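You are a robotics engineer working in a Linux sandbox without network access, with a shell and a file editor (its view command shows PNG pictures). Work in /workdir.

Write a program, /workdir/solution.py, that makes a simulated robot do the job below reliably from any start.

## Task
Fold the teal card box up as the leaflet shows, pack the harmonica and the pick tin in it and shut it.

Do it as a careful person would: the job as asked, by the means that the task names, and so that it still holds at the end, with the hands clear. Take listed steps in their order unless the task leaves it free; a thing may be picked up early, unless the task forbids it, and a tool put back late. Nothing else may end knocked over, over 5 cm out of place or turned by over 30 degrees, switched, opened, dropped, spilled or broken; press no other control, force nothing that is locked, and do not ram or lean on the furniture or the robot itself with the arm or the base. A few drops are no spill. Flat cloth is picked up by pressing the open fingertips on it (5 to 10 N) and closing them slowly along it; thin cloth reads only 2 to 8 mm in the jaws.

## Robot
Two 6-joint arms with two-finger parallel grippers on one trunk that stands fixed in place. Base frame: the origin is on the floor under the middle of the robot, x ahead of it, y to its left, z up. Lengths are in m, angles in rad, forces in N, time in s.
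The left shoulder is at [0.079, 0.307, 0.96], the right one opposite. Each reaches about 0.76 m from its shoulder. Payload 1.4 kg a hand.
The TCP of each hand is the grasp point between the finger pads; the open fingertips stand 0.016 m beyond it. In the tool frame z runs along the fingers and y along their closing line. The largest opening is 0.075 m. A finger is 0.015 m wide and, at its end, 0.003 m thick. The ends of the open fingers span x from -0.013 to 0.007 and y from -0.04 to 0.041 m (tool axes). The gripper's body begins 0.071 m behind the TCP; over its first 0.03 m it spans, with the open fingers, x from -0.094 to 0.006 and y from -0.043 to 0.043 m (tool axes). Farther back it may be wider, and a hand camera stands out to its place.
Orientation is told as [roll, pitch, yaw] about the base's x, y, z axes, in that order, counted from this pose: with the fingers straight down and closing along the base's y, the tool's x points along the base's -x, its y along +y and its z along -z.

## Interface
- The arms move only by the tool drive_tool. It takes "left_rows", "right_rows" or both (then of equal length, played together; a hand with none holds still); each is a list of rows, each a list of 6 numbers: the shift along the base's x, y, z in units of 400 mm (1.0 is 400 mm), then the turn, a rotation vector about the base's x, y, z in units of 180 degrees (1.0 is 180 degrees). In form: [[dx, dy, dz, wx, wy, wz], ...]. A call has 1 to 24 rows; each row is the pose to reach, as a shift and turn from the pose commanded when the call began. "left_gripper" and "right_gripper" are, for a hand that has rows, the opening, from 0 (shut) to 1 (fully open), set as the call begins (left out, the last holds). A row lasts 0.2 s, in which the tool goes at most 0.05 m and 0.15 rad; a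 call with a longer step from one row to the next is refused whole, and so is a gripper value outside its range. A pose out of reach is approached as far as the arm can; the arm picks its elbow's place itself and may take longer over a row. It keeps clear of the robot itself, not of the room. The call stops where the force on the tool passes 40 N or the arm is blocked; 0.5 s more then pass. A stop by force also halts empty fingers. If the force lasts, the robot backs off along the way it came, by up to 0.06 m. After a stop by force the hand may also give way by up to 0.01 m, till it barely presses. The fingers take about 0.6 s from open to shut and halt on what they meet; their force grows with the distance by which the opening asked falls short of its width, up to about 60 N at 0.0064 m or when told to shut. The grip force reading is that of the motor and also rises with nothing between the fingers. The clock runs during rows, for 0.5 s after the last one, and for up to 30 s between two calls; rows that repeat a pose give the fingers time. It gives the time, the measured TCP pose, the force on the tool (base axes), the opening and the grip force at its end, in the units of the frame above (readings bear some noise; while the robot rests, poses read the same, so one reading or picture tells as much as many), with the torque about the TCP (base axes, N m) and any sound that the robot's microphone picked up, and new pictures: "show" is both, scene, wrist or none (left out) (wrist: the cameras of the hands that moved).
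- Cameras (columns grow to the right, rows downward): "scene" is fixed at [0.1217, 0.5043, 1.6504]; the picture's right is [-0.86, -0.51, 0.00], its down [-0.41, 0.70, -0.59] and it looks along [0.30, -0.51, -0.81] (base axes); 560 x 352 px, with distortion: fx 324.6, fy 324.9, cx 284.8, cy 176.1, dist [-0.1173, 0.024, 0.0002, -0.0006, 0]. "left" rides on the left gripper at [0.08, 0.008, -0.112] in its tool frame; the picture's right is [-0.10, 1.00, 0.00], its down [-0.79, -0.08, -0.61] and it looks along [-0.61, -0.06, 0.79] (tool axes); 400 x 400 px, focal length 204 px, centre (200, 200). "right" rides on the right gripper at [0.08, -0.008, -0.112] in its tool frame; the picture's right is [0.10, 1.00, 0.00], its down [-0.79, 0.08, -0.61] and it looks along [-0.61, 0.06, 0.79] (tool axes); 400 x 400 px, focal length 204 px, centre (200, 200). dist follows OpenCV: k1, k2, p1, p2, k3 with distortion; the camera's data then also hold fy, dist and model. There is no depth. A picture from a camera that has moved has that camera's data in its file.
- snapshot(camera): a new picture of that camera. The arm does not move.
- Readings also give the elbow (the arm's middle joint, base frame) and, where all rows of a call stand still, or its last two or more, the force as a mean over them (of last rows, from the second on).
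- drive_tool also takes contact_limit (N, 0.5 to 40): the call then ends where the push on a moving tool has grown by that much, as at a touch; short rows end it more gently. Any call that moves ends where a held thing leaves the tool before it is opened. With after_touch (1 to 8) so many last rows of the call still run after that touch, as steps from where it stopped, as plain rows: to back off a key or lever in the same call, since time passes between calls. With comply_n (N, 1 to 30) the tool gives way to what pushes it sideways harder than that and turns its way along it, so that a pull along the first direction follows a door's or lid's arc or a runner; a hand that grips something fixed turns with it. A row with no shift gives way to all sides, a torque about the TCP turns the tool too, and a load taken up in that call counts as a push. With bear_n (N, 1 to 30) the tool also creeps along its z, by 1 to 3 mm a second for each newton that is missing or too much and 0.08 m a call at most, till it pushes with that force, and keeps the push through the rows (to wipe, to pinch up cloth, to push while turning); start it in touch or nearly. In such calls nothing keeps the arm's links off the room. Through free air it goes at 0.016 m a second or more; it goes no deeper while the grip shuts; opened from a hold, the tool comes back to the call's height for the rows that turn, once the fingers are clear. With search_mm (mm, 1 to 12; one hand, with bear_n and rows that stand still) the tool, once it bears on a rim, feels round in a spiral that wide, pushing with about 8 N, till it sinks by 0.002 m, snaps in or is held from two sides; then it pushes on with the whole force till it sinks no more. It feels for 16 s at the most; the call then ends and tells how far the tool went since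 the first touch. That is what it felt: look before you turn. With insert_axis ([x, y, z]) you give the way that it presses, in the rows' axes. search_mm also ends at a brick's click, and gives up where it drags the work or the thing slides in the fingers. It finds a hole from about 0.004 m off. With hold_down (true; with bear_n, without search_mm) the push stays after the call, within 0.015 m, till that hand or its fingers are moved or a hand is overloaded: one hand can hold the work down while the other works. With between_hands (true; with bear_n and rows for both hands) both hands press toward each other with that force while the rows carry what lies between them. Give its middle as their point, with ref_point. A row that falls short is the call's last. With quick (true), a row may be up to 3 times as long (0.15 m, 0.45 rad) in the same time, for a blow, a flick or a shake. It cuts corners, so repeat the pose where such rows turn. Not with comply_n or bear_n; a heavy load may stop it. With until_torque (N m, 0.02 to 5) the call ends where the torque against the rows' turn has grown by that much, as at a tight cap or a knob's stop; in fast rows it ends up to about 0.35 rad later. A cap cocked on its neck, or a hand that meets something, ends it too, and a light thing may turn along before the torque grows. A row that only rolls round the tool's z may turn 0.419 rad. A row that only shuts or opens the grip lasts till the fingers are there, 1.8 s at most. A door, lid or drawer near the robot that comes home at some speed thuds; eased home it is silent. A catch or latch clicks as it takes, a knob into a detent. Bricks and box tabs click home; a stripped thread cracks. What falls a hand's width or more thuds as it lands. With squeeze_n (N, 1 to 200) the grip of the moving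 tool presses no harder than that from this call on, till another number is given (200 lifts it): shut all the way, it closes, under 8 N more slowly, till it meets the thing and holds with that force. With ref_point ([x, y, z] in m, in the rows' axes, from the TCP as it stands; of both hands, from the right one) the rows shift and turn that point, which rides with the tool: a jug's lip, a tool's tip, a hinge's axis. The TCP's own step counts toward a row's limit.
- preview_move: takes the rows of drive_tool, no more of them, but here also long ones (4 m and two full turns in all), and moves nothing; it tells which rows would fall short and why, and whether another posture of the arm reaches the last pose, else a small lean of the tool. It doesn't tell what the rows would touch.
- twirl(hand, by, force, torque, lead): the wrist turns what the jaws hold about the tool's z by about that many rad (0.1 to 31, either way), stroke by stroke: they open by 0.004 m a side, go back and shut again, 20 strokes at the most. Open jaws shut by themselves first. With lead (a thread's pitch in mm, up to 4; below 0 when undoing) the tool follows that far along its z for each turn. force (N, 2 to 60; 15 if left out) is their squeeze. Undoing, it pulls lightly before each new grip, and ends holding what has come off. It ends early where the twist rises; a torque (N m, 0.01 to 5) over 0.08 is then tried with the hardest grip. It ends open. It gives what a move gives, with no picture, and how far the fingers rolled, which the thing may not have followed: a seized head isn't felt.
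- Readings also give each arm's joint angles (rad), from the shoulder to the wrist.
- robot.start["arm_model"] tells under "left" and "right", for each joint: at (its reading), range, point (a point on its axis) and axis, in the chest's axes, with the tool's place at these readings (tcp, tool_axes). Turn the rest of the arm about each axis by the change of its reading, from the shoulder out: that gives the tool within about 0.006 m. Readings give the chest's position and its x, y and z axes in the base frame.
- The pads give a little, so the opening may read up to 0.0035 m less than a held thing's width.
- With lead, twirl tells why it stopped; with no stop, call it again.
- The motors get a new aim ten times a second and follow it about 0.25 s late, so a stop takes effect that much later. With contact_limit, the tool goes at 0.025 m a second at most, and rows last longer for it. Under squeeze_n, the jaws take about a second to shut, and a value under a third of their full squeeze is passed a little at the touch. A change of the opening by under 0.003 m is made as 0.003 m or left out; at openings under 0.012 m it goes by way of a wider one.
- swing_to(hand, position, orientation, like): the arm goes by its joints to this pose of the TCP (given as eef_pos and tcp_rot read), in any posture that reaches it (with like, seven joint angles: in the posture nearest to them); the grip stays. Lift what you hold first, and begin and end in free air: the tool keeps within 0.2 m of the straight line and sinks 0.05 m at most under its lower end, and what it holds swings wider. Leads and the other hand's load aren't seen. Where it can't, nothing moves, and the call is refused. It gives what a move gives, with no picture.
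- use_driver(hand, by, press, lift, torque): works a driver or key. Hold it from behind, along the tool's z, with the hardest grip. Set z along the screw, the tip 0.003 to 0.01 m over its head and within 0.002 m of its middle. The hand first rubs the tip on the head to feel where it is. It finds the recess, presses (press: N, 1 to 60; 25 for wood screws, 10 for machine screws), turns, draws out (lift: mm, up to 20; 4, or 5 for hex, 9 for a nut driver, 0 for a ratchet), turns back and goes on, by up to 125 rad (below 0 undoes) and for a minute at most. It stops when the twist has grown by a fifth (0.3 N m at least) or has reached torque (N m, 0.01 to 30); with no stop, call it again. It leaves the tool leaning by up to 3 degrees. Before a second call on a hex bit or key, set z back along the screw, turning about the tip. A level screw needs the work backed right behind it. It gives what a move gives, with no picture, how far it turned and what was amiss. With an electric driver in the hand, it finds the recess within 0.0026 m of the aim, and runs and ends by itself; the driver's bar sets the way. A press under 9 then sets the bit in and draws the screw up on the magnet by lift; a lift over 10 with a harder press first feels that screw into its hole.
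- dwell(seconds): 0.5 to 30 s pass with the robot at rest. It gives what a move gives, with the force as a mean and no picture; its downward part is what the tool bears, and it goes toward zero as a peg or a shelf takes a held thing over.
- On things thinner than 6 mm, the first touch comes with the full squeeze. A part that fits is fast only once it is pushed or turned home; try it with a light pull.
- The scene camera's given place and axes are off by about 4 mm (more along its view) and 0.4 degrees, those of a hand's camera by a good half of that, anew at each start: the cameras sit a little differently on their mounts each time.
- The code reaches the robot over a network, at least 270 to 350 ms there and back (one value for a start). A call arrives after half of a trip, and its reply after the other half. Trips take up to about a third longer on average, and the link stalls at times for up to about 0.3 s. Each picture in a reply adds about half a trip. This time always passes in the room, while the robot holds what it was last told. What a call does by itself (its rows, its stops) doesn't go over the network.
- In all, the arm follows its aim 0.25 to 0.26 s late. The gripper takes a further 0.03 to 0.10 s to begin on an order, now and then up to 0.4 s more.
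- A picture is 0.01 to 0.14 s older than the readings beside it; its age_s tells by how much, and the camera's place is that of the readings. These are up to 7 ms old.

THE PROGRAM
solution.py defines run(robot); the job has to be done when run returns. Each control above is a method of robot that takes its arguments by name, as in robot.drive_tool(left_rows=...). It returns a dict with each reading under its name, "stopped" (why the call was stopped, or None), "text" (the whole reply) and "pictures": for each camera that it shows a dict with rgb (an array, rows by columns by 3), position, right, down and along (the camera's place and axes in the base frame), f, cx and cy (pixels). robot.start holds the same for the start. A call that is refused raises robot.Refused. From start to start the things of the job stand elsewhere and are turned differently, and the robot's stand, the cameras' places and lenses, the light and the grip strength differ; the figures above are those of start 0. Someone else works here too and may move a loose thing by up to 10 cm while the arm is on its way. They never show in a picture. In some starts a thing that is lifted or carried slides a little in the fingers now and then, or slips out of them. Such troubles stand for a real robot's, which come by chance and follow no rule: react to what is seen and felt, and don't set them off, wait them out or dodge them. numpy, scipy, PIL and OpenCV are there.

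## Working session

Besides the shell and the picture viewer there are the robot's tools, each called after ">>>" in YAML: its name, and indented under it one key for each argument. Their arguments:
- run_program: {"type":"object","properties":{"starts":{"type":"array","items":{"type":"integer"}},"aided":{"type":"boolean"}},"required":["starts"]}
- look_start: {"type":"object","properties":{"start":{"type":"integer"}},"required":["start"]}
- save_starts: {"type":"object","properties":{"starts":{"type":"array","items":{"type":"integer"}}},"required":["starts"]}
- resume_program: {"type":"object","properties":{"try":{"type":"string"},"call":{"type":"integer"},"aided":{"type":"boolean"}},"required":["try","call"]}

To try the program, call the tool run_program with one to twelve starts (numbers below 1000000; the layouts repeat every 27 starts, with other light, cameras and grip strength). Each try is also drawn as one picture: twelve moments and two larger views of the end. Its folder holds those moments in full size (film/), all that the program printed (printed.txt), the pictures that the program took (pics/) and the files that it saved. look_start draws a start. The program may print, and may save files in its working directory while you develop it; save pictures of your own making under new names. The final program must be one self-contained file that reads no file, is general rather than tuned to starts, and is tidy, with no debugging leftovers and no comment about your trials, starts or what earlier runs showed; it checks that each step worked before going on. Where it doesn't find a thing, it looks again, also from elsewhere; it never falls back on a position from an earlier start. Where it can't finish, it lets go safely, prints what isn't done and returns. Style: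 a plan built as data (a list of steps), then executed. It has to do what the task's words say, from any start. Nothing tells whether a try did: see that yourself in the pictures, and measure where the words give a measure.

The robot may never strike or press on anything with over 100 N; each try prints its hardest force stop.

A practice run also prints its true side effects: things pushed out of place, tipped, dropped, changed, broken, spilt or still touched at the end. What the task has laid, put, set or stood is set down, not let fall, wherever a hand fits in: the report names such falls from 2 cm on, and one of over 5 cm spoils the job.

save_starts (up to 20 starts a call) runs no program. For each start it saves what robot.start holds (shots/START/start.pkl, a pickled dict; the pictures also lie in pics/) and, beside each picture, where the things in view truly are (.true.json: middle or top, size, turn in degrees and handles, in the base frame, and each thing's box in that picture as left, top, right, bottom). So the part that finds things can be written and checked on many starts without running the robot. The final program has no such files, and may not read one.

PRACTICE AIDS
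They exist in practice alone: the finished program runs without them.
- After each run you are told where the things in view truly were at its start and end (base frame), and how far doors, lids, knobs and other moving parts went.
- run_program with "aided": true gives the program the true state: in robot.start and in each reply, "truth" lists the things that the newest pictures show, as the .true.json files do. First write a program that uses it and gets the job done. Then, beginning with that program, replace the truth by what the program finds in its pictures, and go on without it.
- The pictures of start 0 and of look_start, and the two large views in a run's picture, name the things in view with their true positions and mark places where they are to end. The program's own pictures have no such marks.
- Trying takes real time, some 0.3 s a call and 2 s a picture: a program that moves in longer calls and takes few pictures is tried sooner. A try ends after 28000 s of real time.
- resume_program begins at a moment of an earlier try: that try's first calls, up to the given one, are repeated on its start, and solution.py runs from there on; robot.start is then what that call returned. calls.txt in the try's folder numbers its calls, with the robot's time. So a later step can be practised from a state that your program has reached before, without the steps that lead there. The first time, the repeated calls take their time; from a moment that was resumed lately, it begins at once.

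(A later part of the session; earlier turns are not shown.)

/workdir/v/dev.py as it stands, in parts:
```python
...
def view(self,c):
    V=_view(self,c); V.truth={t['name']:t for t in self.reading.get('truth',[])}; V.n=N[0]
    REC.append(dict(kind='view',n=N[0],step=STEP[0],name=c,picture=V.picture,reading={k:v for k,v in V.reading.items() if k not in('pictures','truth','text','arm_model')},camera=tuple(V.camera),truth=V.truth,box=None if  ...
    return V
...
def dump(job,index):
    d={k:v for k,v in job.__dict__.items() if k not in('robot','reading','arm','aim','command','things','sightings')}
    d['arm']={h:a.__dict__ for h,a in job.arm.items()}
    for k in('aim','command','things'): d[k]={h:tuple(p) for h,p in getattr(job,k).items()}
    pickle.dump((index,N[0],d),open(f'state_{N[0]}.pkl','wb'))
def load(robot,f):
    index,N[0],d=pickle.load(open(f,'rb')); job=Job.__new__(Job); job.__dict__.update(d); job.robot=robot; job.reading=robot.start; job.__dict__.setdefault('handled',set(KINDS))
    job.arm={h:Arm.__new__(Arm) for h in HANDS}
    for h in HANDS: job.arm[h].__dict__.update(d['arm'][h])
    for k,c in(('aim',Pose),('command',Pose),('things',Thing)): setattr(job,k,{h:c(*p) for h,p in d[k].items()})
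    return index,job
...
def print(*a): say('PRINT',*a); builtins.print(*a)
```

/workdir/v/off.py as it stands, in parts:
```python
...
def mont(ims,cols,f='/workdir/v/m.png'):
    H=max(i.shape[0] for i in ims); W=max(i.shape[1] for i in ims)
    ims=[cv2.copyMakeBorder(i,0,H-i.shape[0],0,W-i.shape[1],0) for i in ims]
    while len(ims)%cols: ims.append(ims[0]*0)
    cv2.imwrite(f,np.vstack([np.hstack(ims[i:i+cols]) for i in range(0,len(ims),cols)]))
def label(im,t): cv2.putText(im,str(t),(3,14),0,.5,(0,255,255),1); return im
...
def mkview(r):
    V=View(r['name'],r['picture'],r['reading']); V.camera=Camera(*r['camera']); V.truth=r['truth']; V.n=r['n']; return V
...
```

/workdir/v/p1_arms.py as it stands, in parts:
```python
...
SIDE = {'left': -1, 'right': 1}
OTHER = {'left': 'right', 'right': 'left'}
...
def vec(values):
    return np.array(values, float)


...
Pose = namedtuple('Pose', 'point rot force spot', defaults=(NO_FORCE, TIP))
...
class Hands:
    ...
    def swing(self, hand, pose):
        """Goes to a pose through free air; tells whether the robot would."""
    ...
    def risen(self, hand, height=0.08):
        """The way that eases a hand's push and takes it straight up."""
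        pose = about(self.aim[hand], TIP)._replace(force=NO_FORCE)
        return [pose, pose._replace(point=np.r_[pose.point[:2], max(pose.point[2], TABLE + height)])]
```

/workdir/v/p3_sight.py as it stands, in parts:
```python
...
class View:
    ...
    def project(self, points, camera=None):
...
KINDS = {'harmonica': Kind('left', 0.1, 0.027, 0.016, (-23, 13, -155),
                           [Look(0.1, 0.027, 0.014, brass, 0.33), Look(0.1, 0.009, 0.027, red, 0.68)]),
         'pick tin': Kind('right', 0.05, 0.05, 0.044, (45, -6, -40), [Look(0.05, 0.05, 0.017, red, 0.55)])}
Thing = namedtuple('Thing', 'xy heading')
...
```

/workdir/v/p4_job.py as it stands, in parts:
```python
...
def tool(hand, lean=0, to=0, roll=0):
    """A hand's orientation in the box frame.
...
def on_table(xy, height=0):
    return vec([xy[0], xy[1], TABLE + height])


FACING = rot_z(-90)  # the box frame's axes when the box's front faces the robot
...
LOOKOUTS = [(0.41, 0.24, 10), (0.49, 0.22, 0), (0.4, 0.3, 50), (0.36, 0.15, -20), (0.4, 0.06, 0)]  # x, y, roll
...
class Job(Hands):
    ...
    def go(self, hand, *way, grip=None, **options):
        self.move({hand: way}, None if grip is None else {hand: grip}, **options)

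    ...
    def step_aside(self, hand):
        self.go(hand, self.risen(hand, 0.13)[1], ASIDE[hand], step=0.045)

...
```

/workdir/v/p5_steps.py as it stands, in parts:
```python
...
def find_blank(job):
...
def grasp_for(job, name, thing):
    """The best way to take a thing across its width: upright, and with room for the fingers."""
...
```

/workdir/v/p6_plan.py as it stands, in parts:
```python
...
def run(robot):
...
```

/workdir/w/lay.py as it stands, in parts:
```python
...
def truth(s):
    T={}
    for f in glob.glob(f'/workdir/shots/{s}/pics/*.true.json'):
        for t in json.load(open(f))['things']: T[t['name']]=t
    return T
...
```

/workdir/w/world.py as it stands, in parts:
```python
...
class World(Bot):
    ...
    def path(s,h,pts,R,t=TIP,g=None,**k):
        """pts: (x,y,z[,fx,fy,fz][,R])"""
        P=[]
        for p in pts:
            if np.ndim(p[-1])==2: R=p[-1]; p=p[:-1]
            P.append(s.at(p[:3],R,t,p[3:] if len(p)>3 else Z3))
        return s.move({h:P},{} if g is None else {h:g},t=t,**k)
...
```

```bash
cd /workdir; cat > v/t18.py <<'E'
exec(open('/workdir/v/off.py').read())
import re
out=[]
for d in sorted(glob.glob('/workdir/runs/*/rec.pkl')):
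    d=os.path.dirname(d); run=os.path.basename(d)
    if int(run[:3])<69: continue
    log=open(d+'/log.txt').read(); S={}
    for n,name,rest in re.findall(r'SPOT #(\d+) (harmonica|pick tin)(.*)',log): S.setdefault(int(n),(name,rest))
    if not S: continue
    for r in pickle.load(open(d+'/rec.pkl','rb')):
        if r['kind']=='view' and r['n'] in S and r['name']!='scene':
            r['run']=run; r['what'],r['said']=S[r['n']]; out.append(r)
pickle.dump(out,open('/tmp/spotviews.pkl','wb'))
from collections import Counter
print(len(out),Counter((r['what'],bool(r['truth']),r['step'].split()[0]) for r in out))
for r in out:
    if r['what']=='harmonica' and r['step'].startswith('find'):
        rgb=r['picture']['rgb']; print(r['run'][4:],np.median(rgb[20:120,120:280].reshape(-1,3),0).astype(int),r['said'][:5],end=' | ')
E
python3 v/t18.py
```

```text
618 Counter({('harmonica', True, 'pack'): 122, ('pick tin', True, 'pack'): 98, ('harmonica', True, 'find'): 78, ('pick tin', True, 'find'): 62, ('harmonica', False, 'pack'): 54, ('harmonica', True, 'clear'): 49, ('pick tin', False, 'pack'): 44, ('pick tin', True, 'clear'): 28, ('harmonica', False, 'find'): 26, ('pick tin', False, 'find'): 23, ('harmonica', False, 'clear'): 22, ('pick tin', False, 'clear'): 12})
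start0 [157 156 139]  0.69 | start13 [100 108  96]  0.34 | start13 [ 64 121 113]  0.20 | start13 [99 96 84]  0.29 | start13 [98 94 82]  0.67 | start16 [190 206 195]  0.57 | start6 [141 139 132]  0.62 | start1 [173 176 176]  0.45 | start11 [163 159 150]  0.53 | start16 [204 210 199]  0.47 | start20 [130 143 146]  0.59 | start25 [156 160 148]  0.32 | start25 [ 88 161 156]  0.32 | start25 [152 153 140]  0.52 | start6 [141 139 131]  0.43 | start0 [152 151 134]  0.53 | start13 [ 94 112  99]  0.63 | start18 [119 119 108]  0.59 | start2 [119 120 117]  0.55 | start24 [116 122 118]  0.79 | start7 [124 121 115]  0.71 | start14 [102 100  95]  0.54 | start2 [120 120 117]  0.53 | start21 [165 172 153]  0.54 | start24 [116 121 117]  0.79 | start4 [166 165 156]  0.64 | start9 [145 145 129]  0.49 | start28 [145 157 158]  0.49 | start30 [114 104  90]  0.54 | start32 [144 153 139]  0.54 | start33 [175 170 152]  0.34 | start33 [191 185 166]  0.63 | start35 [141 154 147]  0.65 | start37 [129 146 151]  0.76 | start38 [146 151 143]  0.55 | start39 [164 163 158]  0.37 | start39 [148 163 159]  0.57 | start61 [139 137 130]  0.65 | start69 [132 132 120]  0.46 | start70 [ 90 107 107]  0.51 | start71 [145 154 153]  0.51 | start73 [129 124 113]  0.69 | start74 [100 133 126]  0.61 | start76 [134 136 132]  0.61 | start77 [126 123 109]  0.63 | start79 [121 126 119]  0.31 | start79 [ 75 133 134]  0.52 | start80 [140 131 110]  0.52 | start37 [124 142 147]  0.69 | start69 [141 142 130]  0.62 | start77 [123 121 107]  0.65 | start80 [133 125 105]  0.54 | start108 [154 142 121]  0.32 | start108 [141 131 111]  0.45 | start110 [113 111 102]  0.49 | start112 [171 166 159]  0.59 | start114 [109 101  84]  0.27 | start114 [154 145 125]  0.58 | start116 [173 181 171]  0.64 | start117 [140 142 140]  0.62 | start119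 [160 165 158]  0.23 | start119 [161 173 169]  0.50 | start121 [115 137 129]  0.61 | start122 [163 159 150]  0.48 | start126 [154 149 143]  0.65 | start129 [176 180 173]  0.66 | start132 [157 163 156]  0.62 | start142 [90 93 89]  0.68 | start150 [138 141 134]  0.56 | start151 [82 83 80]  0.51 | start163 [197 189 179]  0.34 | start169 [112 105  91]  0.59 | start175 [146 160 157]  0.59 | start177 [143 151 150]  0.47 | start179 [146 152 148]  0.53 | start184 [151 154 141]  0.67 | start185 [139 146 146]  0.59 | start187 [137 171 163]  0.57 | start188 [137 130 117]  0.52 | start204 [108 107  95]  0.47 | start187 [137 171 163]  0.60 | start216 [145 143 137]  0.29 | start216 [158 157 151]  0.64 | start218 [146 147 145]  0.36 | start220 [122 141 134]  0.79 | start222 [145 147 147]  0.26 | start222 [157 159 160]  0.59 | start224 [138 149 135]  0.52 | start225 [130 140 143]  0.56 | start227 [147 139 123]  0.42 | start230 [161 165 164]  0.53 | start234 [134 133 125]  0.44 | start237 [114 114 106]  0.66 | start240 [167 164 151]  0.56 | start295 [180 186 172]  0.22 | start295 [109 197 189]  0.26 | start295 [173 176 162]  0.22 | start295 [168 175 161]  0.27 | start295 [149 179 165]  0.27 | start295 [166 171 157]  0.14 | start295 [164 169 155]  0.11 | start295 [147 151 138]  0.25 | start295 [159 164 150]  0.24 | start295 [171 178 163]  0.09 | 
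```

>>> save_starts:
  starts: [1080,1081,1082,1083,1084,1085,1086,1087,1088,1089,1090,1091,1092,1093,1094,1095,1096,1097,1098,1099]

```text
shots/1080: start.pkl, pics/000_scene.true.json, pics/000_right.true.json, pics/000_left.true.json
shots/1081: start.pkl, pics/000_scene.true.json, pics/000_right.true.json, pics/000_left.true.json
shots/1082: start.pkl, pics/000_scene.true.json, pics/000_right.true.json, pics/000_left.true.json
shots/1083: start.pkl, pics/000_scene.true.json, pics/000_right.true.json, pics/000_left.true.json
shots/1084: start.pkl, pics/000_scene.true.json, pics/000_right.true.json, pics/000_left.true.json
shots/1085: start.pkl, pics/000_scene.true.json, pics/000_right.true.json, pics/000_left.true.json
shots/1086: start.pkl, pics/000_scene.true.json, pics/000_right.true.json, pics/000_left.true.json
shots/1087: start.pkl, pics/000_scene.true.json, pics/000_right.true.json, pics/000_left.true.json
shots/1088: start.pkl, pics/000_scene.true.json, pics/000_right.true.json, pics/000_left.true.json
shots/1089: start.pkl, pics/000_scene.true.json, pics/000_right.true.json, pics/000_left.true.json
shots/1090: start.pkl, pics/000_scene.true.json, pics/000_right.true.json, pics/000_left.true.json
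shots/1091: start.pkl, pics/000_scene.true.json, pics/000_right.true.json, pics/000_left.true.json
shots/1092: start.pkl, pics/000_scene.true.json, pics/000_right.true.json, pics/000_left.true.json
shots/1093: start.pkl, pics/000_scene.true.json, pics/000_right.true.json, pics/000_left.true.json
shots/1094: start.pkl, pics/000_scene.true.json, pics/000_right.true.json, pics/000_left.true.json
shots/1095: start.pkl, pics/000_scene.true.json, pics/000_right.true.json, pics/000_left.true.json
shots/1096: start.pkl, pics/000_scene.true.json, pics/000_right.true.json, pics/000_left.true.json
shots/1097: start.pkl, pics/000_scene.true.json, pics/000_right.true.json, pics/000_left.true.json
shots/1098: start.pkl, pics/000_scene.true.json, pics/000_right.true.json, pics/000_left.true.json
shots/1099: start.pkl, pics/000_scene.true.json, pics/000_right.true.json, pics/000_left.true.json
```

```bash
cd /workdir; python3 - <<'E'
import cv2,numpy as np,glob,os,pickle
rows=[]
for d in sorted(glob.glob('runs/11[23]_start*')):
    im=cv2.imread(d+'/pics/004_left.png')[...,::-1].astype(float); r=cv2.imread(d+'/pics/005_right.png')[...,::-1].astype(float)
    def tab(im):
        px=im[:130].reshape(-1,3); g=px[(abs(px[:,1]-px[:,0])<25)&(px.mean(1)>60)]; return np.median(g,0).astype(int)
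    print(d[9:],tab(im),tab(r),end=' | ')
print()
ims=[]
R=pickle.load(open('/tmp/spotviews.pkl','rb')); seen=set()
exec(open('/workdir/v/off.py').read())
for r in R:
    if r['what']=='harmonica' and r['step'].startswith('find') and r['truth'].get('harmonica') and r['name']=='left':
        sc=float(r['said'].split()[0])
        if sc<.5 or len(ims)%4==0:
            v=mkview(r); p=v.project(vec(r['truth']['harmonica']['centre'])).astype(int)
            if not (0<p[0]<400 and 0<p[1]<400): continue
            im=cv2.copyMakeBorder(r['picture']['rgb'][...,::-1].astype('u1'),60,60,60,60,0)[p[1]:p[1]+120,p[0]:p[0]+120][::-1,::-1]
            ims.append(label(cv2.resize(im,(180,180)),f"{r['run'][9:]} {sc}"))
mont(ims,7)
E
```

```text
[ WARN:0@0.040] global loadsave.cpp:275 findDecoder imread_('runs/112_start244/pics/005_right.png'): can't open/read file: check file path/integrity
Traceback (most recent call last):
  File "<stdin>", line 4, in <module>
TypeError: 'NoneType' object is not subscriptable
```

View /workdir/v/m.png

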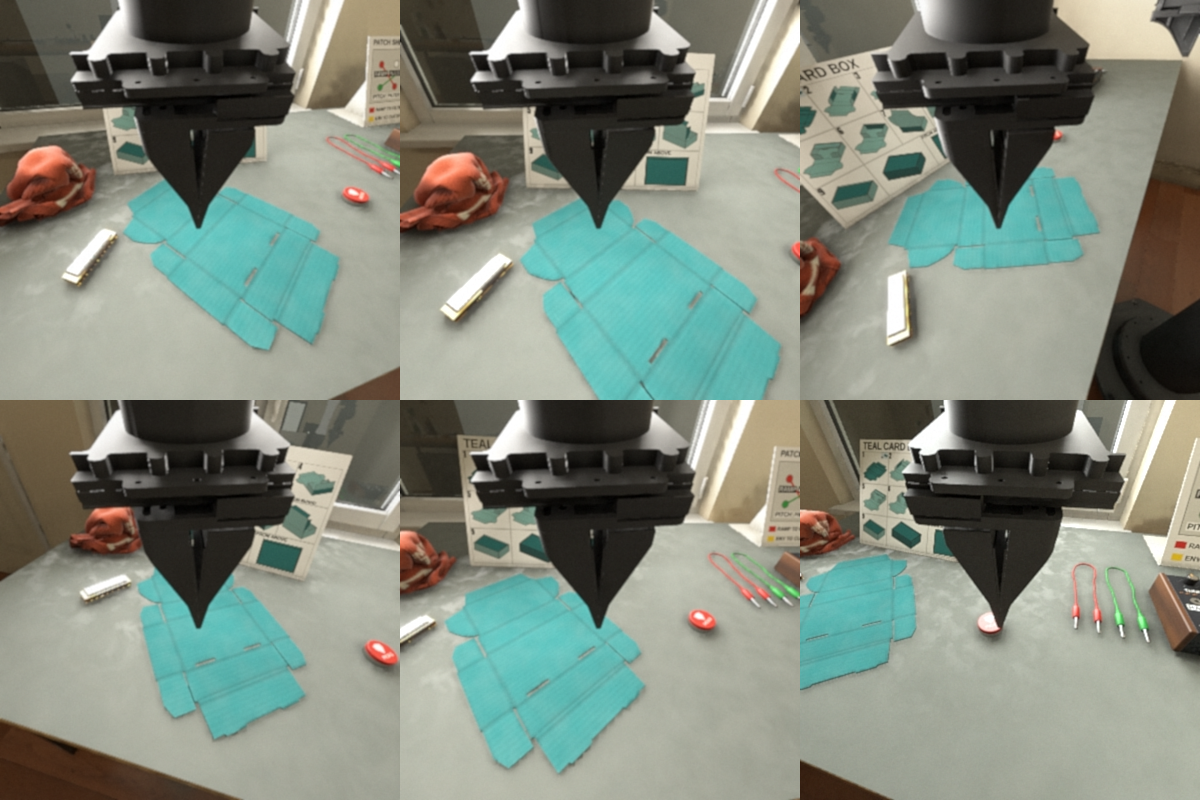

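```bash
cd /workdir; python3 - <<'E'
exec(open('/workdir/v/off.py').read())
ims=[]
R=pickle.load(open('/tmp/spotviews.pkl','rb')); seen=set()
for i,r in enumerate(R):
    if r['what']=='harmonica' and r['step'].startswith('find') and r['truth'].get('harmonica') and r['name']=='left':
        sc=float(r['said'].split()[0])
        if sc<.5 or i%5==0:
            v=mkview(r); p=v.project(vec(r['truth']['harmonica']['centre'])).astype(int)
            if not (0<p[0]<400 and 0<p[1]<400): continue
            im=cv2.copyMakeBorder(r['picture']['rgb'][...,::-1].astype('u1'),60,60,60,60,0)[p[1]:p[1]+120,p[0]:p[0]+120][::-1,::-1]
            ims.append(label(cv2.resize(im,(180,180)),f"{r['run'][9:]} {sc}"))
mont(ims,7)
E
```

```text
(no output)
```

View /workdir/v/m.png

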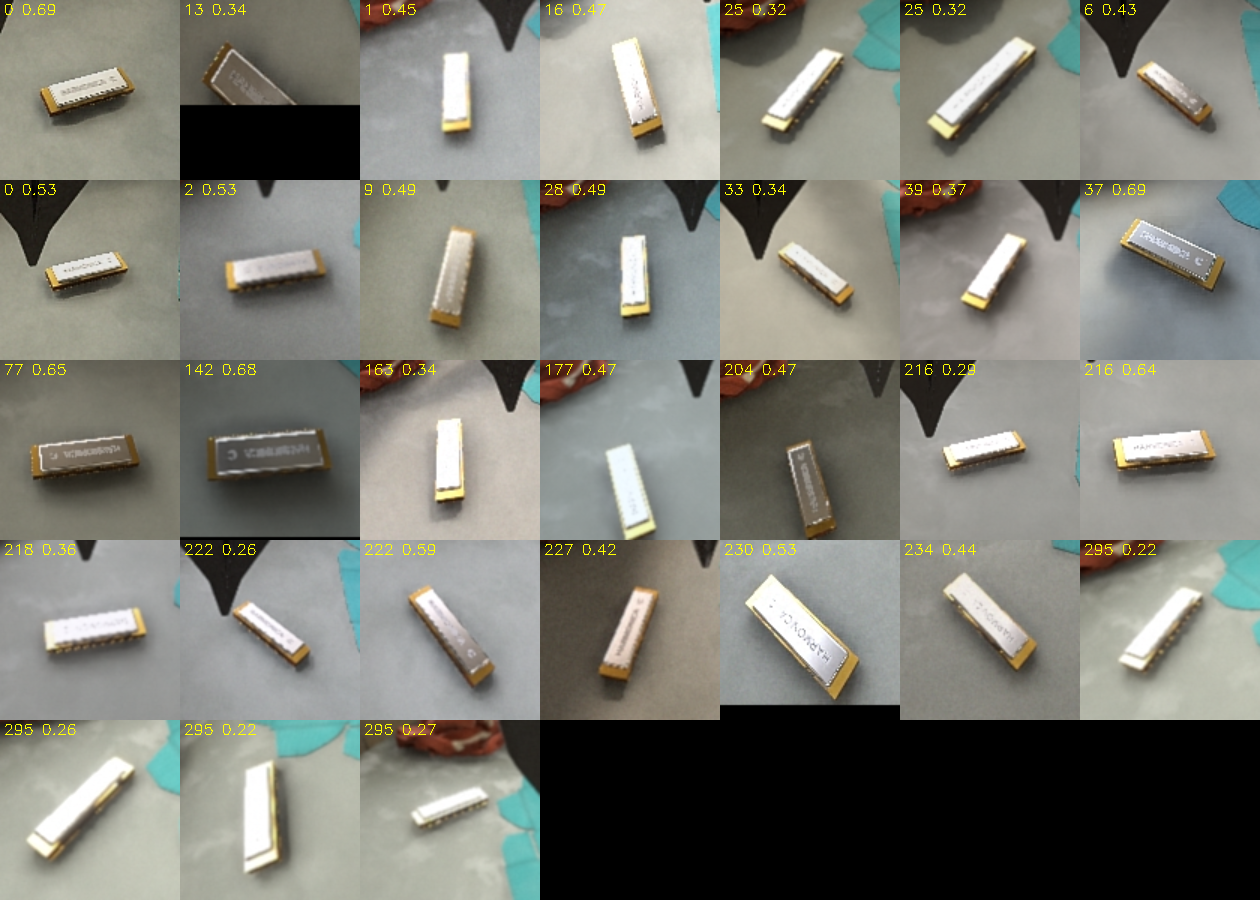

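```bash
cd /workdir; cat > v/exp.py <<'E'
def gather(job):
    STEP[0]='find the blank'
    for _ in range(2):
        if job.box is None: find_blank(job)
    for name,kind in KINDS.items():
        hand=kind.hand; job.step_aside(OTHER[hand]); job.go(hand,job.risen(hand,0.18)[1],grip=0); t=None
        for x,y,roll in LOOKOUTS+[(0.52,0.33,20),(0.47,0.33,80)] if hand=='left' else LOOKOUTS[:3]:
            if job.swing(hand,Pose(on_table((x,-y*SIDE[hand]),0.2),FACING@tool(hand,10,20,roll))):
                STEP[0]=f'far {name} {x},{y},{roll}'; t=job.view(hand).truth.get(name) or t
        if t:
            thing=Thing(vec(t['centre'][:2]),t['yaw']); g=grasp_for(job,name,thing)
            job.go(hand,*[Pose(on_table(thing.xy,z),g.rot) for z in (0.13,0.075)],grip=1,step=0.045)
            STEP[0]=f'near {name}'; job.view(hand); job.go(hand,job.risen(hand,0.18)[1],grip=0)
E
v/mk "only=gather,check=False"; rm v/exp.py
python3 - <<'E'
import pickle,numpy as np
for s in range(1080,1100):
    P=pickle.load(open(f'/workdir/shots/{s}/start.pkl','rb'))['pictures']
    def tab(im):
        px=im[:130].reshape(-1,3).astype(float); g=px[(abs(px[:,1]-px[:,0])<25)&(px.mean(1)>60)]; return int(np.median(g)) if len(g) else -1
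    print(s,s%27,tab(P['left']['rgb']),tab(P['right']['rgb']),end=' | ')
import cv2
print(tab(cv2.imread('/workdir/runs/113_start295/pics/000_left.png')))
E
```

```text
1080 0 81 119 | 1081 1 83 123 | 1082 2 122 138 | 1083 3 88 120 | 1084 4 110 126 | 1085 5 97 145 | 1086 6 126 64 | 1087 7 128 129 | 1088 8 66 153 | 1089 9 123 131 | 1090 10 139 136 | 1091 11 152 179 | 1092 12 163 158 | 1093 13 145 151 | 1094 14 130 138 | 1095 15 119 82 | 1096 16 129 135 | 1097 17 154 118 | 1098 18 142 136 | 1099 19 128 153 | 62
```

>>> save_starts:
  starts: [1105,1132,1159,1186,1213,1240,1108,1135,1162,1189,1113,1140,1167,1194,1119,1146,1173,1118,1145,1172]

```text
shots/1105: start.pkl, pics/000_scene.true.json, pics/000_right.true.json, pics/000_left.true.json
shots/1132: start.pkl, pics/000_scene.true.json, pics/000_right.true.json, pics/000_left.true.json
shots/1159: start.pkl, pics/000_scene.true.json, pics/000_right.true.json, pics/000_left.true.json
shots/1186: start.pkl, pics/000_scene.true.json, pics/000_right.true.json, pics/000_left.true.json
shots/1213: start.pkl, pics/000_scene.true.json, pics/000_right.true.json, pics/000_left.true.json
shots/1240: start.pkl, pics/000_scene.true.json, pics/000_right.true.json, pics/000_left.true.json
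shots/1108: start.pkl, pics/000_scene.true.json, pics/000_right.true.json, pics/000_left.true.json
shots/1135: start.pkl, pics/000_scene.true.json, pics/000_right.true.json, pics/000_left.true.json
shots/1162: start.pkl, pics/000_scene.true.json, pics/000_right.true.json, pics/000_left.true.json
shots/1189: start.pkl, pics/000_scene.true.json, pics/000_right.true.json, pics/000_left.true.json
shots/1113: start.pkl, pics/000_scene.true.json, pics/000_right.true.json, pics/000_left.true.json
shots/1140: start.pkl, pics/000_scene.true.json, pics/000_right.true.json, pics/000_left.true.json
shots/1167: start.pkl, pics/000_scene.true.json, pics/000_right.true.json, pics/000_left.true.json
shots/1194: start.pkl, pics/000_scene.true.json, pics/000_right.true.json, pics/000_left.true.json
shots/1119: start.pkl, pics/000_scene.true.json, pics/000_right.true.json, pics/000_left.true.json
shots/1146: start.pkl, pics/000_scene.true.json, pics/000_right.true.json, pics/000_left.true.json
shots/1173: start.pkl, pics/000_scene.true.json, pics/000_right.true.json, pics/000_left.true.json
shots/1118: start.pkl, pics/000_scene.true.json, pics/000_right.true.json, pics/000_left.true.json
shots/1145: start.pkl, pics/000_scene.true.json, pics/000_right.true.json, pics/000_left.true.json
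shots/1172: start.pkl, pics/000_scene.true.json, pics/000_right.true.json, pics/000_left.true.json
```

>>> run_program:
  starts: [295,1105,1132,1159,1108,1113,1092,1119,1091,1080,1095,1097]
  aided: true

```text
start 295: the program ran to its end; ended at 65 s after 50 calls; force stops 0; side effects: none; picture: runs/117_start295/film.png
truly, at the start (base frame, m): teal card box middle [0.503, 0.124, 0.751], turned -54.0 degrees; harmonica middle [0.54, 0.378, 0.76], turned -34.0 degrees; teal card box inside top [0.504, 0.125, 0.753], turned -54.0 degrees; pick tin middle [0.543, -0.181, 0.759], turned -54.0 degrees; green plug middle [0.612, -0.424, 0.757], turned 90.0 degrees; green plug middle [0.612, -0.466, 0.757], turned 90.0 degrees; red plug middle [0.612, -0.383, 0.757], turned 90.0 degrees; red plug middle [0.612, -0.341, 0.757], turned 90.0 degrees; teal card box left side middle [0.438, 0.213, 0.751], turned to -0.0 degrees (shut 90.0, open 0.0); teal card box left back ear middle [0.503, 0.26, 0.751], turned to 0.0 degrees (shut 90.0, open 0.0); teal card box left front ear middle [0.371, 0.165, 0.751], turned to -0.0 degrees (shut 90.0, open 0.0)
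truly, at the end (base frame, m): teal card box middle [0.503, 0.124, 0.751], turned -54.0 degrees; harmonica middle [0.54, 0.378, 0.76], turned -34.0 degrees; teal card box inside top [0.504, 0.125, 0.753], turned -54.0 degrees; pick tin middle [0.543, -0.181, 0.759], turned -54.0 degrees; teal card box left back ear middle [0.503, 0.26, 0.751], turned to 0.0 degrees (shut 90.0, open 0.0); teal card box left lid wing middle [0.573, 0.297, 0.751], turned to 0.0 degrees (shut 90.0, open 0.0); teal card box left side middle [0.438, 0.213, 0.751], turned to -0.0 degrees (shut 90.0, open 0.0); teal card box left front ear middle [0.371, 0.165, 0.751], turned to -0.0 degrees (shut 90.0, open 0.0); teal card box back wall middle [0.568, 0.171, 0.751], turned to -0.0 degrees (shut 90.0, open 0.0); teal card box lid middle [0.628, 0.215, 0.751], turned to -0.0 degrees (shut 90.0, open 0.0); teal card box lid flap middle [0.686, 0.256, 0.751], turned to 0.0 degrees (shut 90.0, open 0.0); teal card box front wall middle [0.438, 0.077, 0.751], turned to -0.0 degrees (shut 90.0, open 0.0); teal card box wall top middle [0.416, 0.061, 0.751], turned to -0.0 degrees (shut 90.0, open 0.0); orange t-shirt middle [0.735, 0.469, 0.784], its own corners (two of the hem, then the upper outer ends) [[0.814, 0.473, 0.751], [0.744, 0.461, 0.751], [0.681, 0.564, 0.751], [0.788, 0.407, 0.751]], the middle of its top edge [0.654, 0.481, 0.76], 17% lying open; teal card box inner wall middle [0.394, 0.046, 0.751], turned to -0.0 degrees (shut 90.0, open 0.0); teal card box right lid wing middle [0.689, 0.136, 0.751], turned to 0.0 degrees (shut 90.0, open 0.0)
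truly, parts that move: teal card box left side turns from 90 (shut) to 0 (open) degrees: -0 at the start, -0 to -0 on the way, -0 at the end; teal card box left back ear turns from 90 (shut) to 0 (open) degrees: 0 at the start, 0 to 0 on the way, 0 at the end; teal card box left front ear turns from 90 (shut) to 0 (open) degrees: -0 at the start, -0 to -0 on the way, -0 at the end; teal card box front wall turns from 90 (shut) to 0 (open) degrees: -0 at the start, -0 to -0 on the way, -0 at the end; teal card box wall top turns from 90 (shut) to 0 (open) degrees: -0 at the start, -0 to -0 on the way, -0 at the end; teal card box inner wall turns from 90 (shut) to 0 (open) degrees: -0 at the start, -0 to -0 on the way, -0 at the end; teal card box back wall turns from 90 (shut) to 0 (open) degrees: -0 at the start, -0 to -0 on the way, -0 at the end; teal card box left lid wing turns from 90 (shut) to 0 (open) degrees: 0 at the start, 0 to 0 on the way, 0 at the end
CRASH ValueError('zero-size array to reduction operation minimum which has no identity')

start 1105: the program ran to its end; ended at 69 s after 50 calls; force stops 0; side effects: none; picture: runs/117_start1105/film.png
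truly, at the start (base frame, m): teal card box middle [0.503, 0.124, 0.751], turned -54.0 degrees; harmonica middle [0.54, 0.378, 0.76], turned -34.0 degrees; teal card box inside top [0.504, 0.125, 0.753], turned -54.0 degrees; pick tin middle [0.543, -0.181, 0.759], turned -54.0 degrees; green plug middle [0.612, -0.424, 0.757], turned 90.0 degrees; red plug middle [0.612, -0.383, 0.757], turned 90.0 degrees; green plug middle [0.612, -0.466, 0.757], turned 90.0 degrees; red plug middle [0.612, -0.341, 0.757], turned 90.0 degrees
truly, at the end (base frame, m): teal card box middle [0.503, 0.124, 0.751], turned -54.0 degrees; harmonica middle [0.54, 0.378, 0.76], turned -34.0 degrees; pick tin middle [0.543, -0.181, 0.759], turned -54.0 degrees; teal card box left back ear middle [0.503, 0.26, 0.751], turned to 0.0 degrees (shut 90.0, open 0.0); teal card box left lid wing middle [0.573, 0.297, 0.751], turned to 0.0 degrees (shut 90.0, open 0.0); teal card box left side middle [0.438, 0.213, 0.751], turned to -0.0 degrees (shut 90.0, open 0.0); teal card box left front ear middle [0.371, 0.165, 0.751], turned to -0.0 degrees (shut 90.0, open 0.0); teal card box back wall middle [0.568, 0.171, 0.751], turned to -0.0 degrees (shut 90.0, open 0.0); teal card box lid middle [0.628, 0.215, 0.751], turned to -0.0 degrees (shut 90.0, open 0.0); teal card box lid flap middle [0.686, 0.256, 0.751], turned to 0.0 degrees (shut 90.0, open 0.0); teal card box front wall middle [0.438, 0.077, 0.751], turned to -0.0 degrees (shut 90.0, open 0.0); teal card box wall top middle [0.416, 0.061, 0.751], turned to -0.0 degrees (shut 90.0, open 0.0); orange t-shirt middle [0.735, 0.469, 0.784], its own corners (two of the hem, then the upper outer ends) [[0.814, 0.473, 0.751], [0.744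, 0.461, 0.751], [0.681, 0.564, 0.751], [0.788, 0.407, 0.751]], the middle of its top edge [0.654, 0.481, 0.76], 17% lying open; teal card box inner wall middle [0.394, 0.046, 0.751], turned to -0.0 degrees (shut 90.0, open 0.0); red plug middle [0.612, -0.341, 0.757], turned 90.0 degrees; red plug middle [0.612, -0.383, 0.757], turned 90.0 degrees
truly, parts that move: teal card box left side turns from 90 (shut) to 0 (open) degrees: -0 at the start, -0 to -0 on the way, -0 at the end; teal card box left front ear turns from 90 (shut) to 0 (open) degrees: -0 at the start, -0 to -0 on the way, -0 at the end; teal card box left back ear turns from 90 (shut) to 0 (open) degrees: 0 at the start, 0 to 0 on the way, 0 at the end; teal card box front wall turns from 90 (shut) to 0 (open) degrees: -0 at the start, -0 to -0 on the way, -0 at the end; teal card box wall top turns from 90 (shut) to 0 (open) degrees: -0 at the start, -0 to -0 on the way, -0 at the end; teal card box inner wall turns from 90 (shut) to 0 (open) degrees: -0 at the start, -0 to -0 on the way, -0 at the end; teal card box back wall turns from 90 (shut) to 0 (open) degrees: -0 at the start, -0 to -0 on the way, -0 at the end; teal card box left lid wing turns from 90 (shut) to 0 (open) degrees: 0 at the start, 0 to 0 on the way, 0 at the end
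CRASH ValueError('zero-size array to reduction operation minimum which has no identity')

start 1132: the program ran to its end; ended at 66 s after 50 calls; force stops 0; side effects: none; picture: runs/117_start1132/film.png
truly, at the start (base frame, m): teal card box middle [0.503, 0.124, 0.751], turned -54.0 degrees; harmonica middle [0.539, 0.378, 0.76], turned -34.0 degrees; teal card box inside top [0.504, 0.125, 0.753], turned -54.0 degrees; pick tin middle [0.543, -0.181, 0.759], turned -54.0 degrees; teal card box left front ear middle [0.371, 0.165, 0.751], turned to -0.0 degrees (shut 90.0, open 0.0); teal card box inner wall middle [0.394, 0.046, 0.751], turned to -0.0 degrees (shut 90.0, open 0.0); teal card box left side middle [0.438, 0.213, 0.751], turned to -0.0 degrees (shut 90.0, open 0.0); teal card box wall top middle [0.416, 0.061, 0.751], turned to -0.0 degrees (shut 90.0, open 0.0); teal card box front wall middle [0.438, 0.077, 0.751], turned to -0.0 degrees (shut 90.0, open 0.0); teal card box left back ear middle [0.503, 0.26, 0.751], turned to 0.0 degrees (shut 90.0, open 0.0); teal card box right front ear middle [0.5, -0.013, 0.751], turned to -0.0 degrees (shut 90.0, open 0.0); teal card box back wall middle [0.568, 0.171, 0.751], turned to -0.0 degrees (shut 90.0, open 0.0); green plug middle [0.612, -0.424, 0.757], turned 90.0 degrees; red plug middle [0.612, -0.383, 0.757], turned 90.0 degrees; green plug middle [0.612, -0.466, 0.757], turned 90.0 degrees; red plug middle [0.612, -0.341, 0.757], turned 90.0 degrees
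truly, at the end (base frame, m): teal card box middle [0.503, 0.124, 0.751], turned -54.0 degrees; harmonica middle [0.539, 0.378, 0.76], turned -34.0 degrees; teal card box inside top [0.504, 0.125, 0.753], turned -54.0 degrees; pick tin middle [0.543, -0.181, 0.759], turned -54.0 degrees; teal card box left back ear middle [0.503, 0.26, 0.751], turned to 0.0 degrees (shut 90.0, open 0.0); teal card box left lid wing middle [0.572, 0.297, 0.751], turned to 0.0 degrees (shut 90.0, open 0.0); teal card box left side middle [0.438, 0.213, 0.751], turned to -0.0 degrees (shut 90.0, open 0.0); teal card box left front ear middle [0.371, 0.165, 0.751], turned to -0.0 degrees (shut 90.0, open 0.0); teal card box back wall middle [0.568, 0.171, 0.751], turned to -0.0 degrees (shut 90.0, open 0.0); teal card box lid middle [0.628, 0.215, 0.751], turned to -0.0 degrees (shut 90.0, open 0.0); teal card box lid flap middle [0.685, 0.257, 0.751], turned to 0.0 degrees (shut 90.0, open 0.0); teal card box front wall middle [0.438, 0.077, 0.751], turned to -0.0 degrees (shut 90.0, open 0.0); teal card box wall top middle [0.416, 0.061, 0.751], turned to -0.0 degrees (shut 90.0, open 0.0); orange t-shirt middle [0.734, 0.469, 0.784], its own corners (two of the hem, then the upper outer ends) [[0.814, 0.474, 0.751], [0.743, 0.461, 0.751], [0.681, 0.564, 0.751], [0.788, 0.408, 0.751]], the middle of its top edge [0.654, 0.481, 0.76], 17% lying open; red plug middle [0.612, -0.341, 0.757], turned 90.0 degrees; teal card box inner wall middle [0.394, 0.046, 0.751], turned to -0.0 degrees (shut 90.0, open 0.0)
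truly, parts that move: teal card box left front ear turns from 90 (shut) to 0 (open) degrees: -0 at the start, -0 to -0 on the way, -0 at the end; teal card box inner wall turns from 90 (shut) to 0 (open) degrees: -0 at the start, -0 to -0 on the way, -0 at the end; teal card box left side turns from 90 (shut) to 0 (open) degrees: -0 at the start, -0 to -0 on the way, -0 at the end; teal card box wall top turns from 90 (shut) to 0 (open) degrees: -0 at the start, -0 to -0 on the way, -0 at the end; teal card box front wall turns from 90 (shut) to 0 (open) degrees: -0 at the start, -0 to -0 on the way, -0 at the end; teal card box left back ear turns from 90 (shut) to 0 (open) degrees: 0 at the start, 0 to 0 on the way, 0 at the end; teal card box right front ear turns from 90 (shut) to 0 (open) degrees: -0 at the start, -0 to -0 on the way, -0 at the end; teal card box back wall turns from 90 (shut) to 0 (open) degrees: -0 at the start, -0 to -0 on the way, -0 at the end
CRASH ValueError('zero-size array to reduction operation minimum which has no identity')

start 1159: the program ran to its end; ended at 71 s after 50 calls; force stops 0; side effects: none; picture: runs/117_start1159/film.png
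truly, at the start (base frame, m): teal card box middle [0.503, 0.124, 0.751], turned -54.0 degrees; harmonica middle [0.54, 0.378, 0.76], turned -34.0 degrees; teal card box inside top [0.504, 0.125, 0.753], turned -54.0 degrees; pick tin middle [0.543, -0.181, 0.759], turned -54.0 degrees; green plug middle [0.612, -0.424, 0.757], turned 90.0 degrees; green plug middle [0.612, -0.466, 0.757], turned 90.0 degrees; red plug middle [0.612, -0.383, 0.757], turned 90.0 degrees; red plug middle [0.612, -0.341, 0.757], turned 90.0 degrees
truly, at the end (base frame, m): teal card box middle [0.503, 0.124, 0.751], turned -54.0 degrees; harmonica middle [0.54, 0.378, 0.76], turned -34.0 degrees; teal card box inside top [0.504, 0.125, 0.753], turned -54.0 degrees; pick tin middle [0.543, -0.181, 0.759], turned -54.0 degrees; teal card box left back ear middle [0.503, 0.26, 0.751], turned to 0.0 degrees (shut 90.0, open 0.0); teal card box left lid wing middle [0.573, 0.297, 0.751], turned to 0.0 degrees (shut 90.0, open 0.0); teal card box left side middle [0.438, 0.213, 0.751], turned to -0.0 degrees (shut 90.0, open 0.0); teal card box left front ear middle [0.371, 0.165, 0.751], turned to -0.0 degrees (shut 90.0, open 0.0); teal card box back wall middle [0.568, 0.171, 0.751], turned to -0.0 degrees (shut 90.0, open 0.0); teal card box lid middle [0.628, 0.215, 0.751], turned to -0.0 degrees (shut 90.0, open 0.0); teal card box lid flap middle [0.686, 0.256, 0.751], turned to 0.0 degrees (shut 90.0, open 0.0); teal card box front wall middle [0.438, 0.077, 0.751], turned to -0.0 degrees (shut 90.0, open 0.0); teal card box wall top middle [0.416, 0.061, 0.751], turned to -0.0 degrees (shut 90.0, open 0.0); orange t-shirt middle [0.735, 0.469, 0.784], its own corners (two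 of the hem, then the upper outer ends) [[0.814, 0.473, 0.751], [0.744, 0.461, 0.751], [0.681, 0.564, 0.751], [0.788, 0.407, 0.751]], the middle of its top edge [0.654, 0.481, 0.76], 17% lying open; red plug middle [0.612, -0.341, 0.757], turned 90.0 degrees; teal card box inner wall middle [0.394, 0.046, 0.751], turned to -0.0 degrees (shut 90.0, open 0.0)
truly, parts that move: teal card box left side turns from 90 (shut) to 0 (open) degrees: -0 at the start, -0 to -0 on the way, -0 at the end; teal card box left front ear turns from 90 (shut) to 0 (open) degrees: -0 at the start, -0 to -0 on the way, -0 at the end; teal card box left back ear turns from 90 (shut) to 0 (open) degrees: 0 at the start, 0 to 0 on the way, 0 at the end; teal card box front wall turns from 90 (shut) to 0 (open) degrees: -0 at the start, -0 to -0 on the way, -0 at the end; teal card box wall top turns from 90 (shut) to 0 (open) degrees: -0 at the start, -0 to -0 on the way, -0 at the end; teal card box inner wall turns from 90 (shut) to 0 (open) degrees: -0 at the start, -0 to -0 on the way, -0 at the end; teal card box back wall turns from 90 (shut) to 0 (open) degrees: -0 at the start, -0 to -0 on the way, -0 at the end; teal card box left lid wing turns from 90 (shut) to 0 (open) degrees: 0 at the start, 0 to 0 on the way, 0 at the end
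CRASH ValueError('zero-size array to reduction operation minimum which has no identity')

start 1108: the program ran to its end; ended at 67 s after 50 calls; force stops 0; side effects: none; picture: runs/117_start1108/film.png
truly, at the start (base frame, m): teal card box middle [0.473, 0.001, 0.751], turned -74.0 degrees; harmonica middle [0.522, 0.278, 0.76], turned -6.0 degrees; teal card box inside top [0.475, 0.001, 0.753], turned -74.0 degrees; pick tin middle [0.536, -0.256, 0.759], turned -69.0 degrees; red plug middle [0.612, -0.441, 0.757], turned 90.0 degrees; red plug middle [0.612, -0.483, 0.757], turned 90.0 degrees; green plug middle [0.612, -0.524, 0.757], turned 90.0 degrees; teal card box right front ear middle [0.424, -0.128, 0.751], turned to -0.0 degrees (shut 90.0, open 0.0); green plug middle [0.612, -0.566, 0.757], turned 90.0 degrees
truly, at the end (base frame, m): teal card box middle [0.473, 0.001, 0.751], turned -74.0 degrees; harmonica middle [0.522, 0.278, 0.76], turned -6.0 degrees; teal card box inside top [0.475, 0.001, 0.753], turned -74.0 degrees; pick tin middle [0.536, -0.256, 0.759], turned -69.0 degrees; teal card box left back ear middle [0.52, 0.129, 0.751], turned to 0.0 degrees (shut 90.0, open 0.0); teal card box right front ear middle [0.424, -0.128, 0.751], turned to -0.0 degrees (shut 90.0, open 0.0); teal card box left lid wing middle [0.598, 0.139, 0.751], turned to 0.0 degrees (shut 90.0, open 0.0); teal card box left side middle [0.443, 0.107, 0.751], turned to -0.0 degrees (shut 90.0, open 0.0); orange t-shirt middle [0.734, 0.369, 0.784], its own corners (two of the hem, then the upper outer ends) [[0.814, 0.374, 0.751], [0.743, 0.361, 0.751], [0.681, 0.464, 0.751], [0.788, 0.308, 0.751]], the middle of its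 top edge [0.654, 0.381, 0.76], 17% lying open; teal card box left front ear middle [0.364, 0.084, 0.751], turned to -0.0 degrees (shut 90.0, open 0.0); teal card box right side middle [0.504, -0.105, 0.751], turned to -0.0 degrees (shut 90.0, open 0.0); teal card box inner wall middle [0.345, -0.036, 0.751], turned to -0.0 degrees (shut 90.0, open 0.0); red plug middle [0.612, -0.441, 0.757], turned 90.0 degrees; teal card box wall top middle [0.37, -0.029, 0.751], turned to -0.0 degrees (shut 90.0, open 0.0); teal card box front wall middle [0.396, -0.021, 0.751], turned to -0.0 degrees (shut 90.0, open 0.0); red plug middle [0.612, -0.483, 0.757], turned 90.0 degrees
truly, parts that move: teal card box right front ear turns from 90 (shut) to 0 (open) degrees: -0 at the start, -0 to -0 on the way, -0 at the end; teal card box left side turns from 90 (shut) to 0 (open) degrees: -0 at the start, -0 to -0 on the way, -0 at the end; teal card box left front ear turns from 90 (shut) to 0 (open) degrees: -0 at the start, -0 to -0 on the way, -0 at the end; teal card box left back ear turns from 90 (shut) to 0 (open) degrees: 0 at the start, 0 to 0 on the way, 0 at the end; teal card box left lid wing turns from 90 (shut) to 0 (open) degrees: 0 at the start, 0 to 0 on the way, 0 at the end; teal card box front wall turns from 90 (shut) to 0 (open) degrees: -0 at the start, -0 to -0 on the way, -0 at the end; teal card box back wall turns from 90 (shut) to 0 (open) degrees: -0 at the start, -0 to -0 on the way, -0 at the end; teal card box wall top turns from 90 (shut) to 0 (open) degrees: -0 at the start, -0 to -0 on the way, -0 at the end
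CRASH ValueError('zero-size array to reduction operation minimum which has no identity')

start 1113: the program ran to its end; ended at 66 s after 50 calls; force stops 0; side effects: none; picture: runs/117_start1113/film.png
truly, at the start (base frame, m): teal card box middle [0.507, -0.113, 0.751], turned -114.0 degrees; harmonica middle [0.522, 0.142, 0.76], turned -154.0 degrees; teal card box inside top [0.509, -0.114, 0.753], turned -114.0 degrees; pick tin middle [0.544, -0.314, 0.759], turned -92.0 degrees; teal card box right front ear middle [0.386, -0.179, 0.751], turned to -0.0 degrees (shut 90.0, open 0.0); teal card box right side middle [0.461, -0.214, 0.751], turned to -0.0 degrees (shut 90.0, open 0.0); red plug middle [0.612, -0.491, 0.757], turned 90.0 degrees; red plug middle [0.612, -0.533, 0.757], turned 90.0 degrees; green plug middle [0.612, -0.574, 0.757], turned 90.0 degrees
truly, at the end (base frame, m): teal card box middle [0.507, -0.113, 0.751], turned -114.0 degrees; harmonica middle [0.522, 0.142, 0.76], turned -154.0 degrees; teal card box inside top [0.509, -0.114, 0.753], turned -114.0 degrees; pick tin middle [0.544, -0.314, 0.759], turned -92.0 degrees; teal card box right front ear middle [0.386, -0.179, 0.751], turned to -0.0 degrees (shut 90.0, open 0.0); teal card box right side middle [0.461, -0.214, 0.751], turned to -0.0 degrees (shut 90.0, open 0.0); teal card box right back ear middle [0.534, -0.246, 0.751], turned to 0.0 degrees (shut 90.0, open 0.0); orange t-shirt middle [0.735, 0.319, 0.784], its own corners (two of the hem, then the upper outer ends) [[0.814, 0.323, 0.751], [0.744, 0.311, 0.751], [0.681, 0.414, 0.751], [0.788, 0.257, 0.751]], the middle of its top edge [0.654, 0.331, 0.76], 17% lying open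; teal card box front wall middle [0.434, -0.08, 0.751], turned to -0.0 degrees (shut 90.0, open 0.0); teal card box wall top middle [0.409, -0.069, 0.751], turned to -0.0 degrees (shut 90.0, open 0.0); teal card box inner wall middle [0.385, -0.058, 0.751], turned to -0.0 degrees (shut 90.0, open 0.0); teal card box right lid wing middle [0.61, -0.269, 0.751], turned to 0.0 degrees (shut 90.0, open 0.0); teal card box back wall middle [0.58, -0.147, 0.751], turned to -0.0 degrees (shut 90.0, open 0.0); teal card box left front ear middle [0.478, 0.021, 0.751], turned to -0.0 degrees (shut 90.0, open 0.0); red plug middle [0.612, -0.491, 0.757], turned 90.0 degrees; red plug middle [0.612, -0.533, 0.757], turned 90.0 degrees
truly, parts that move: teal card box right front ear turns from 90 (shut) to 0 (open) degrees: -0 at the start, -0 to -0 on the way, -0 at the end; teal card box right side turns from 90 (shut) to 0 (open) degrees: -0 at the start, -0 to -0 on the way, -0 at the end; teal card box left front ear turns from 90 (shut) to 0 (open) degrees: -0 at the start, -0 to -0 on the way, -0 at the end; teal card box inner wall turns from 90 (shut) to 0 (open) degrees: -0 at the start, -0 to -0 on the way, -0 at the end; teal card box left side turns from 90 (shut) to 0 (open) degrees: -0 at the start, -0 to -0 on the way, -0 at the end; teal card box wall top turns from 90 (shut) to 0 (open) degrees: -0 at the start, -0 to -0 on the way, -0 at the end; teal card box front wall turns from 90 (shut) to 0 (open) degrees: -0 at the start, -0 to -0 on the way, -0 at the end; teal card box left back ear turns from 90 (shut) to 0 (open) degrees: 0 at the start, 0 to 0 on the way, 0 at the end
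CRASH ValueError('zero-size array to reduction operation minimum which has no identity')

start 1092: the program ran to its end; ended at 66 s after 50 calls; force stops 0; side effects: none; picture: runs/117_start1092/film.png
truly, at the start (base frame, m): teal card box middle [0.479, 0.043, 0.751], turned -84.0 degrees; harmonica middle [0.532, 0.288, 0.76], turned 143.0 degrees; teal card box inside top [0.481, 0.043, 0.753], turned -84.0 degrees; pick tin middle [0.535, -0.269, 0.759], turned -92.0 degrees; teal card box left front ear middle [0.386, 0.144, 0.751], turned to -0.0 degrees (shut 90.0, open 0.0); teal card box right front ear middle [0.408, -0.075, 0.751], turned to -0.0 degrees (shut 90.0, open 0.0); teal card box inner wall middle [0.346, 0.03, 0.751], turned to -0.0 degrees (shut 90.0, open 0.0); teal card box wall top middle [0.373, 0.032, 0.751], turned to -0.0 degrees (shut 90.0, open 0.0); teal card box front wall middle [0.399, 0.035, 0.751], turned to -0.0 degrees (shut 90.0, open 0.0); teal card box left side middle [0.468, 0.153, 0.751], turned to -0.0 degrees (shut 90.0, open 0.0); teal card box right side middle [0.49, -0.066, 0.751], turned to -0.0 degrees (shut 90.0, open 0.0); teal card box left back ear middle [0.547, 0.161, 0.751], turned to 0.0 degrees (shut 90.0, open 0.0); teal card box right back ear middle [0.57, -0.058, 0.751], turned to 0.0 degrees (shut 90.0, open 0.0); teal card box back wall middle [0.559, 0.051, 0.751], turned to -0.0 degrees (shut 90.0, open 0.0); teal card box left lid wing middle [0.626, 0.158, 0.751], turned to 0.0 degrees (shut 90.0, open 0.0); teal card box lid middle [0.634, 0.059, 0.751], turned to -0.0 degrees (shut 90.0, open 0.0)
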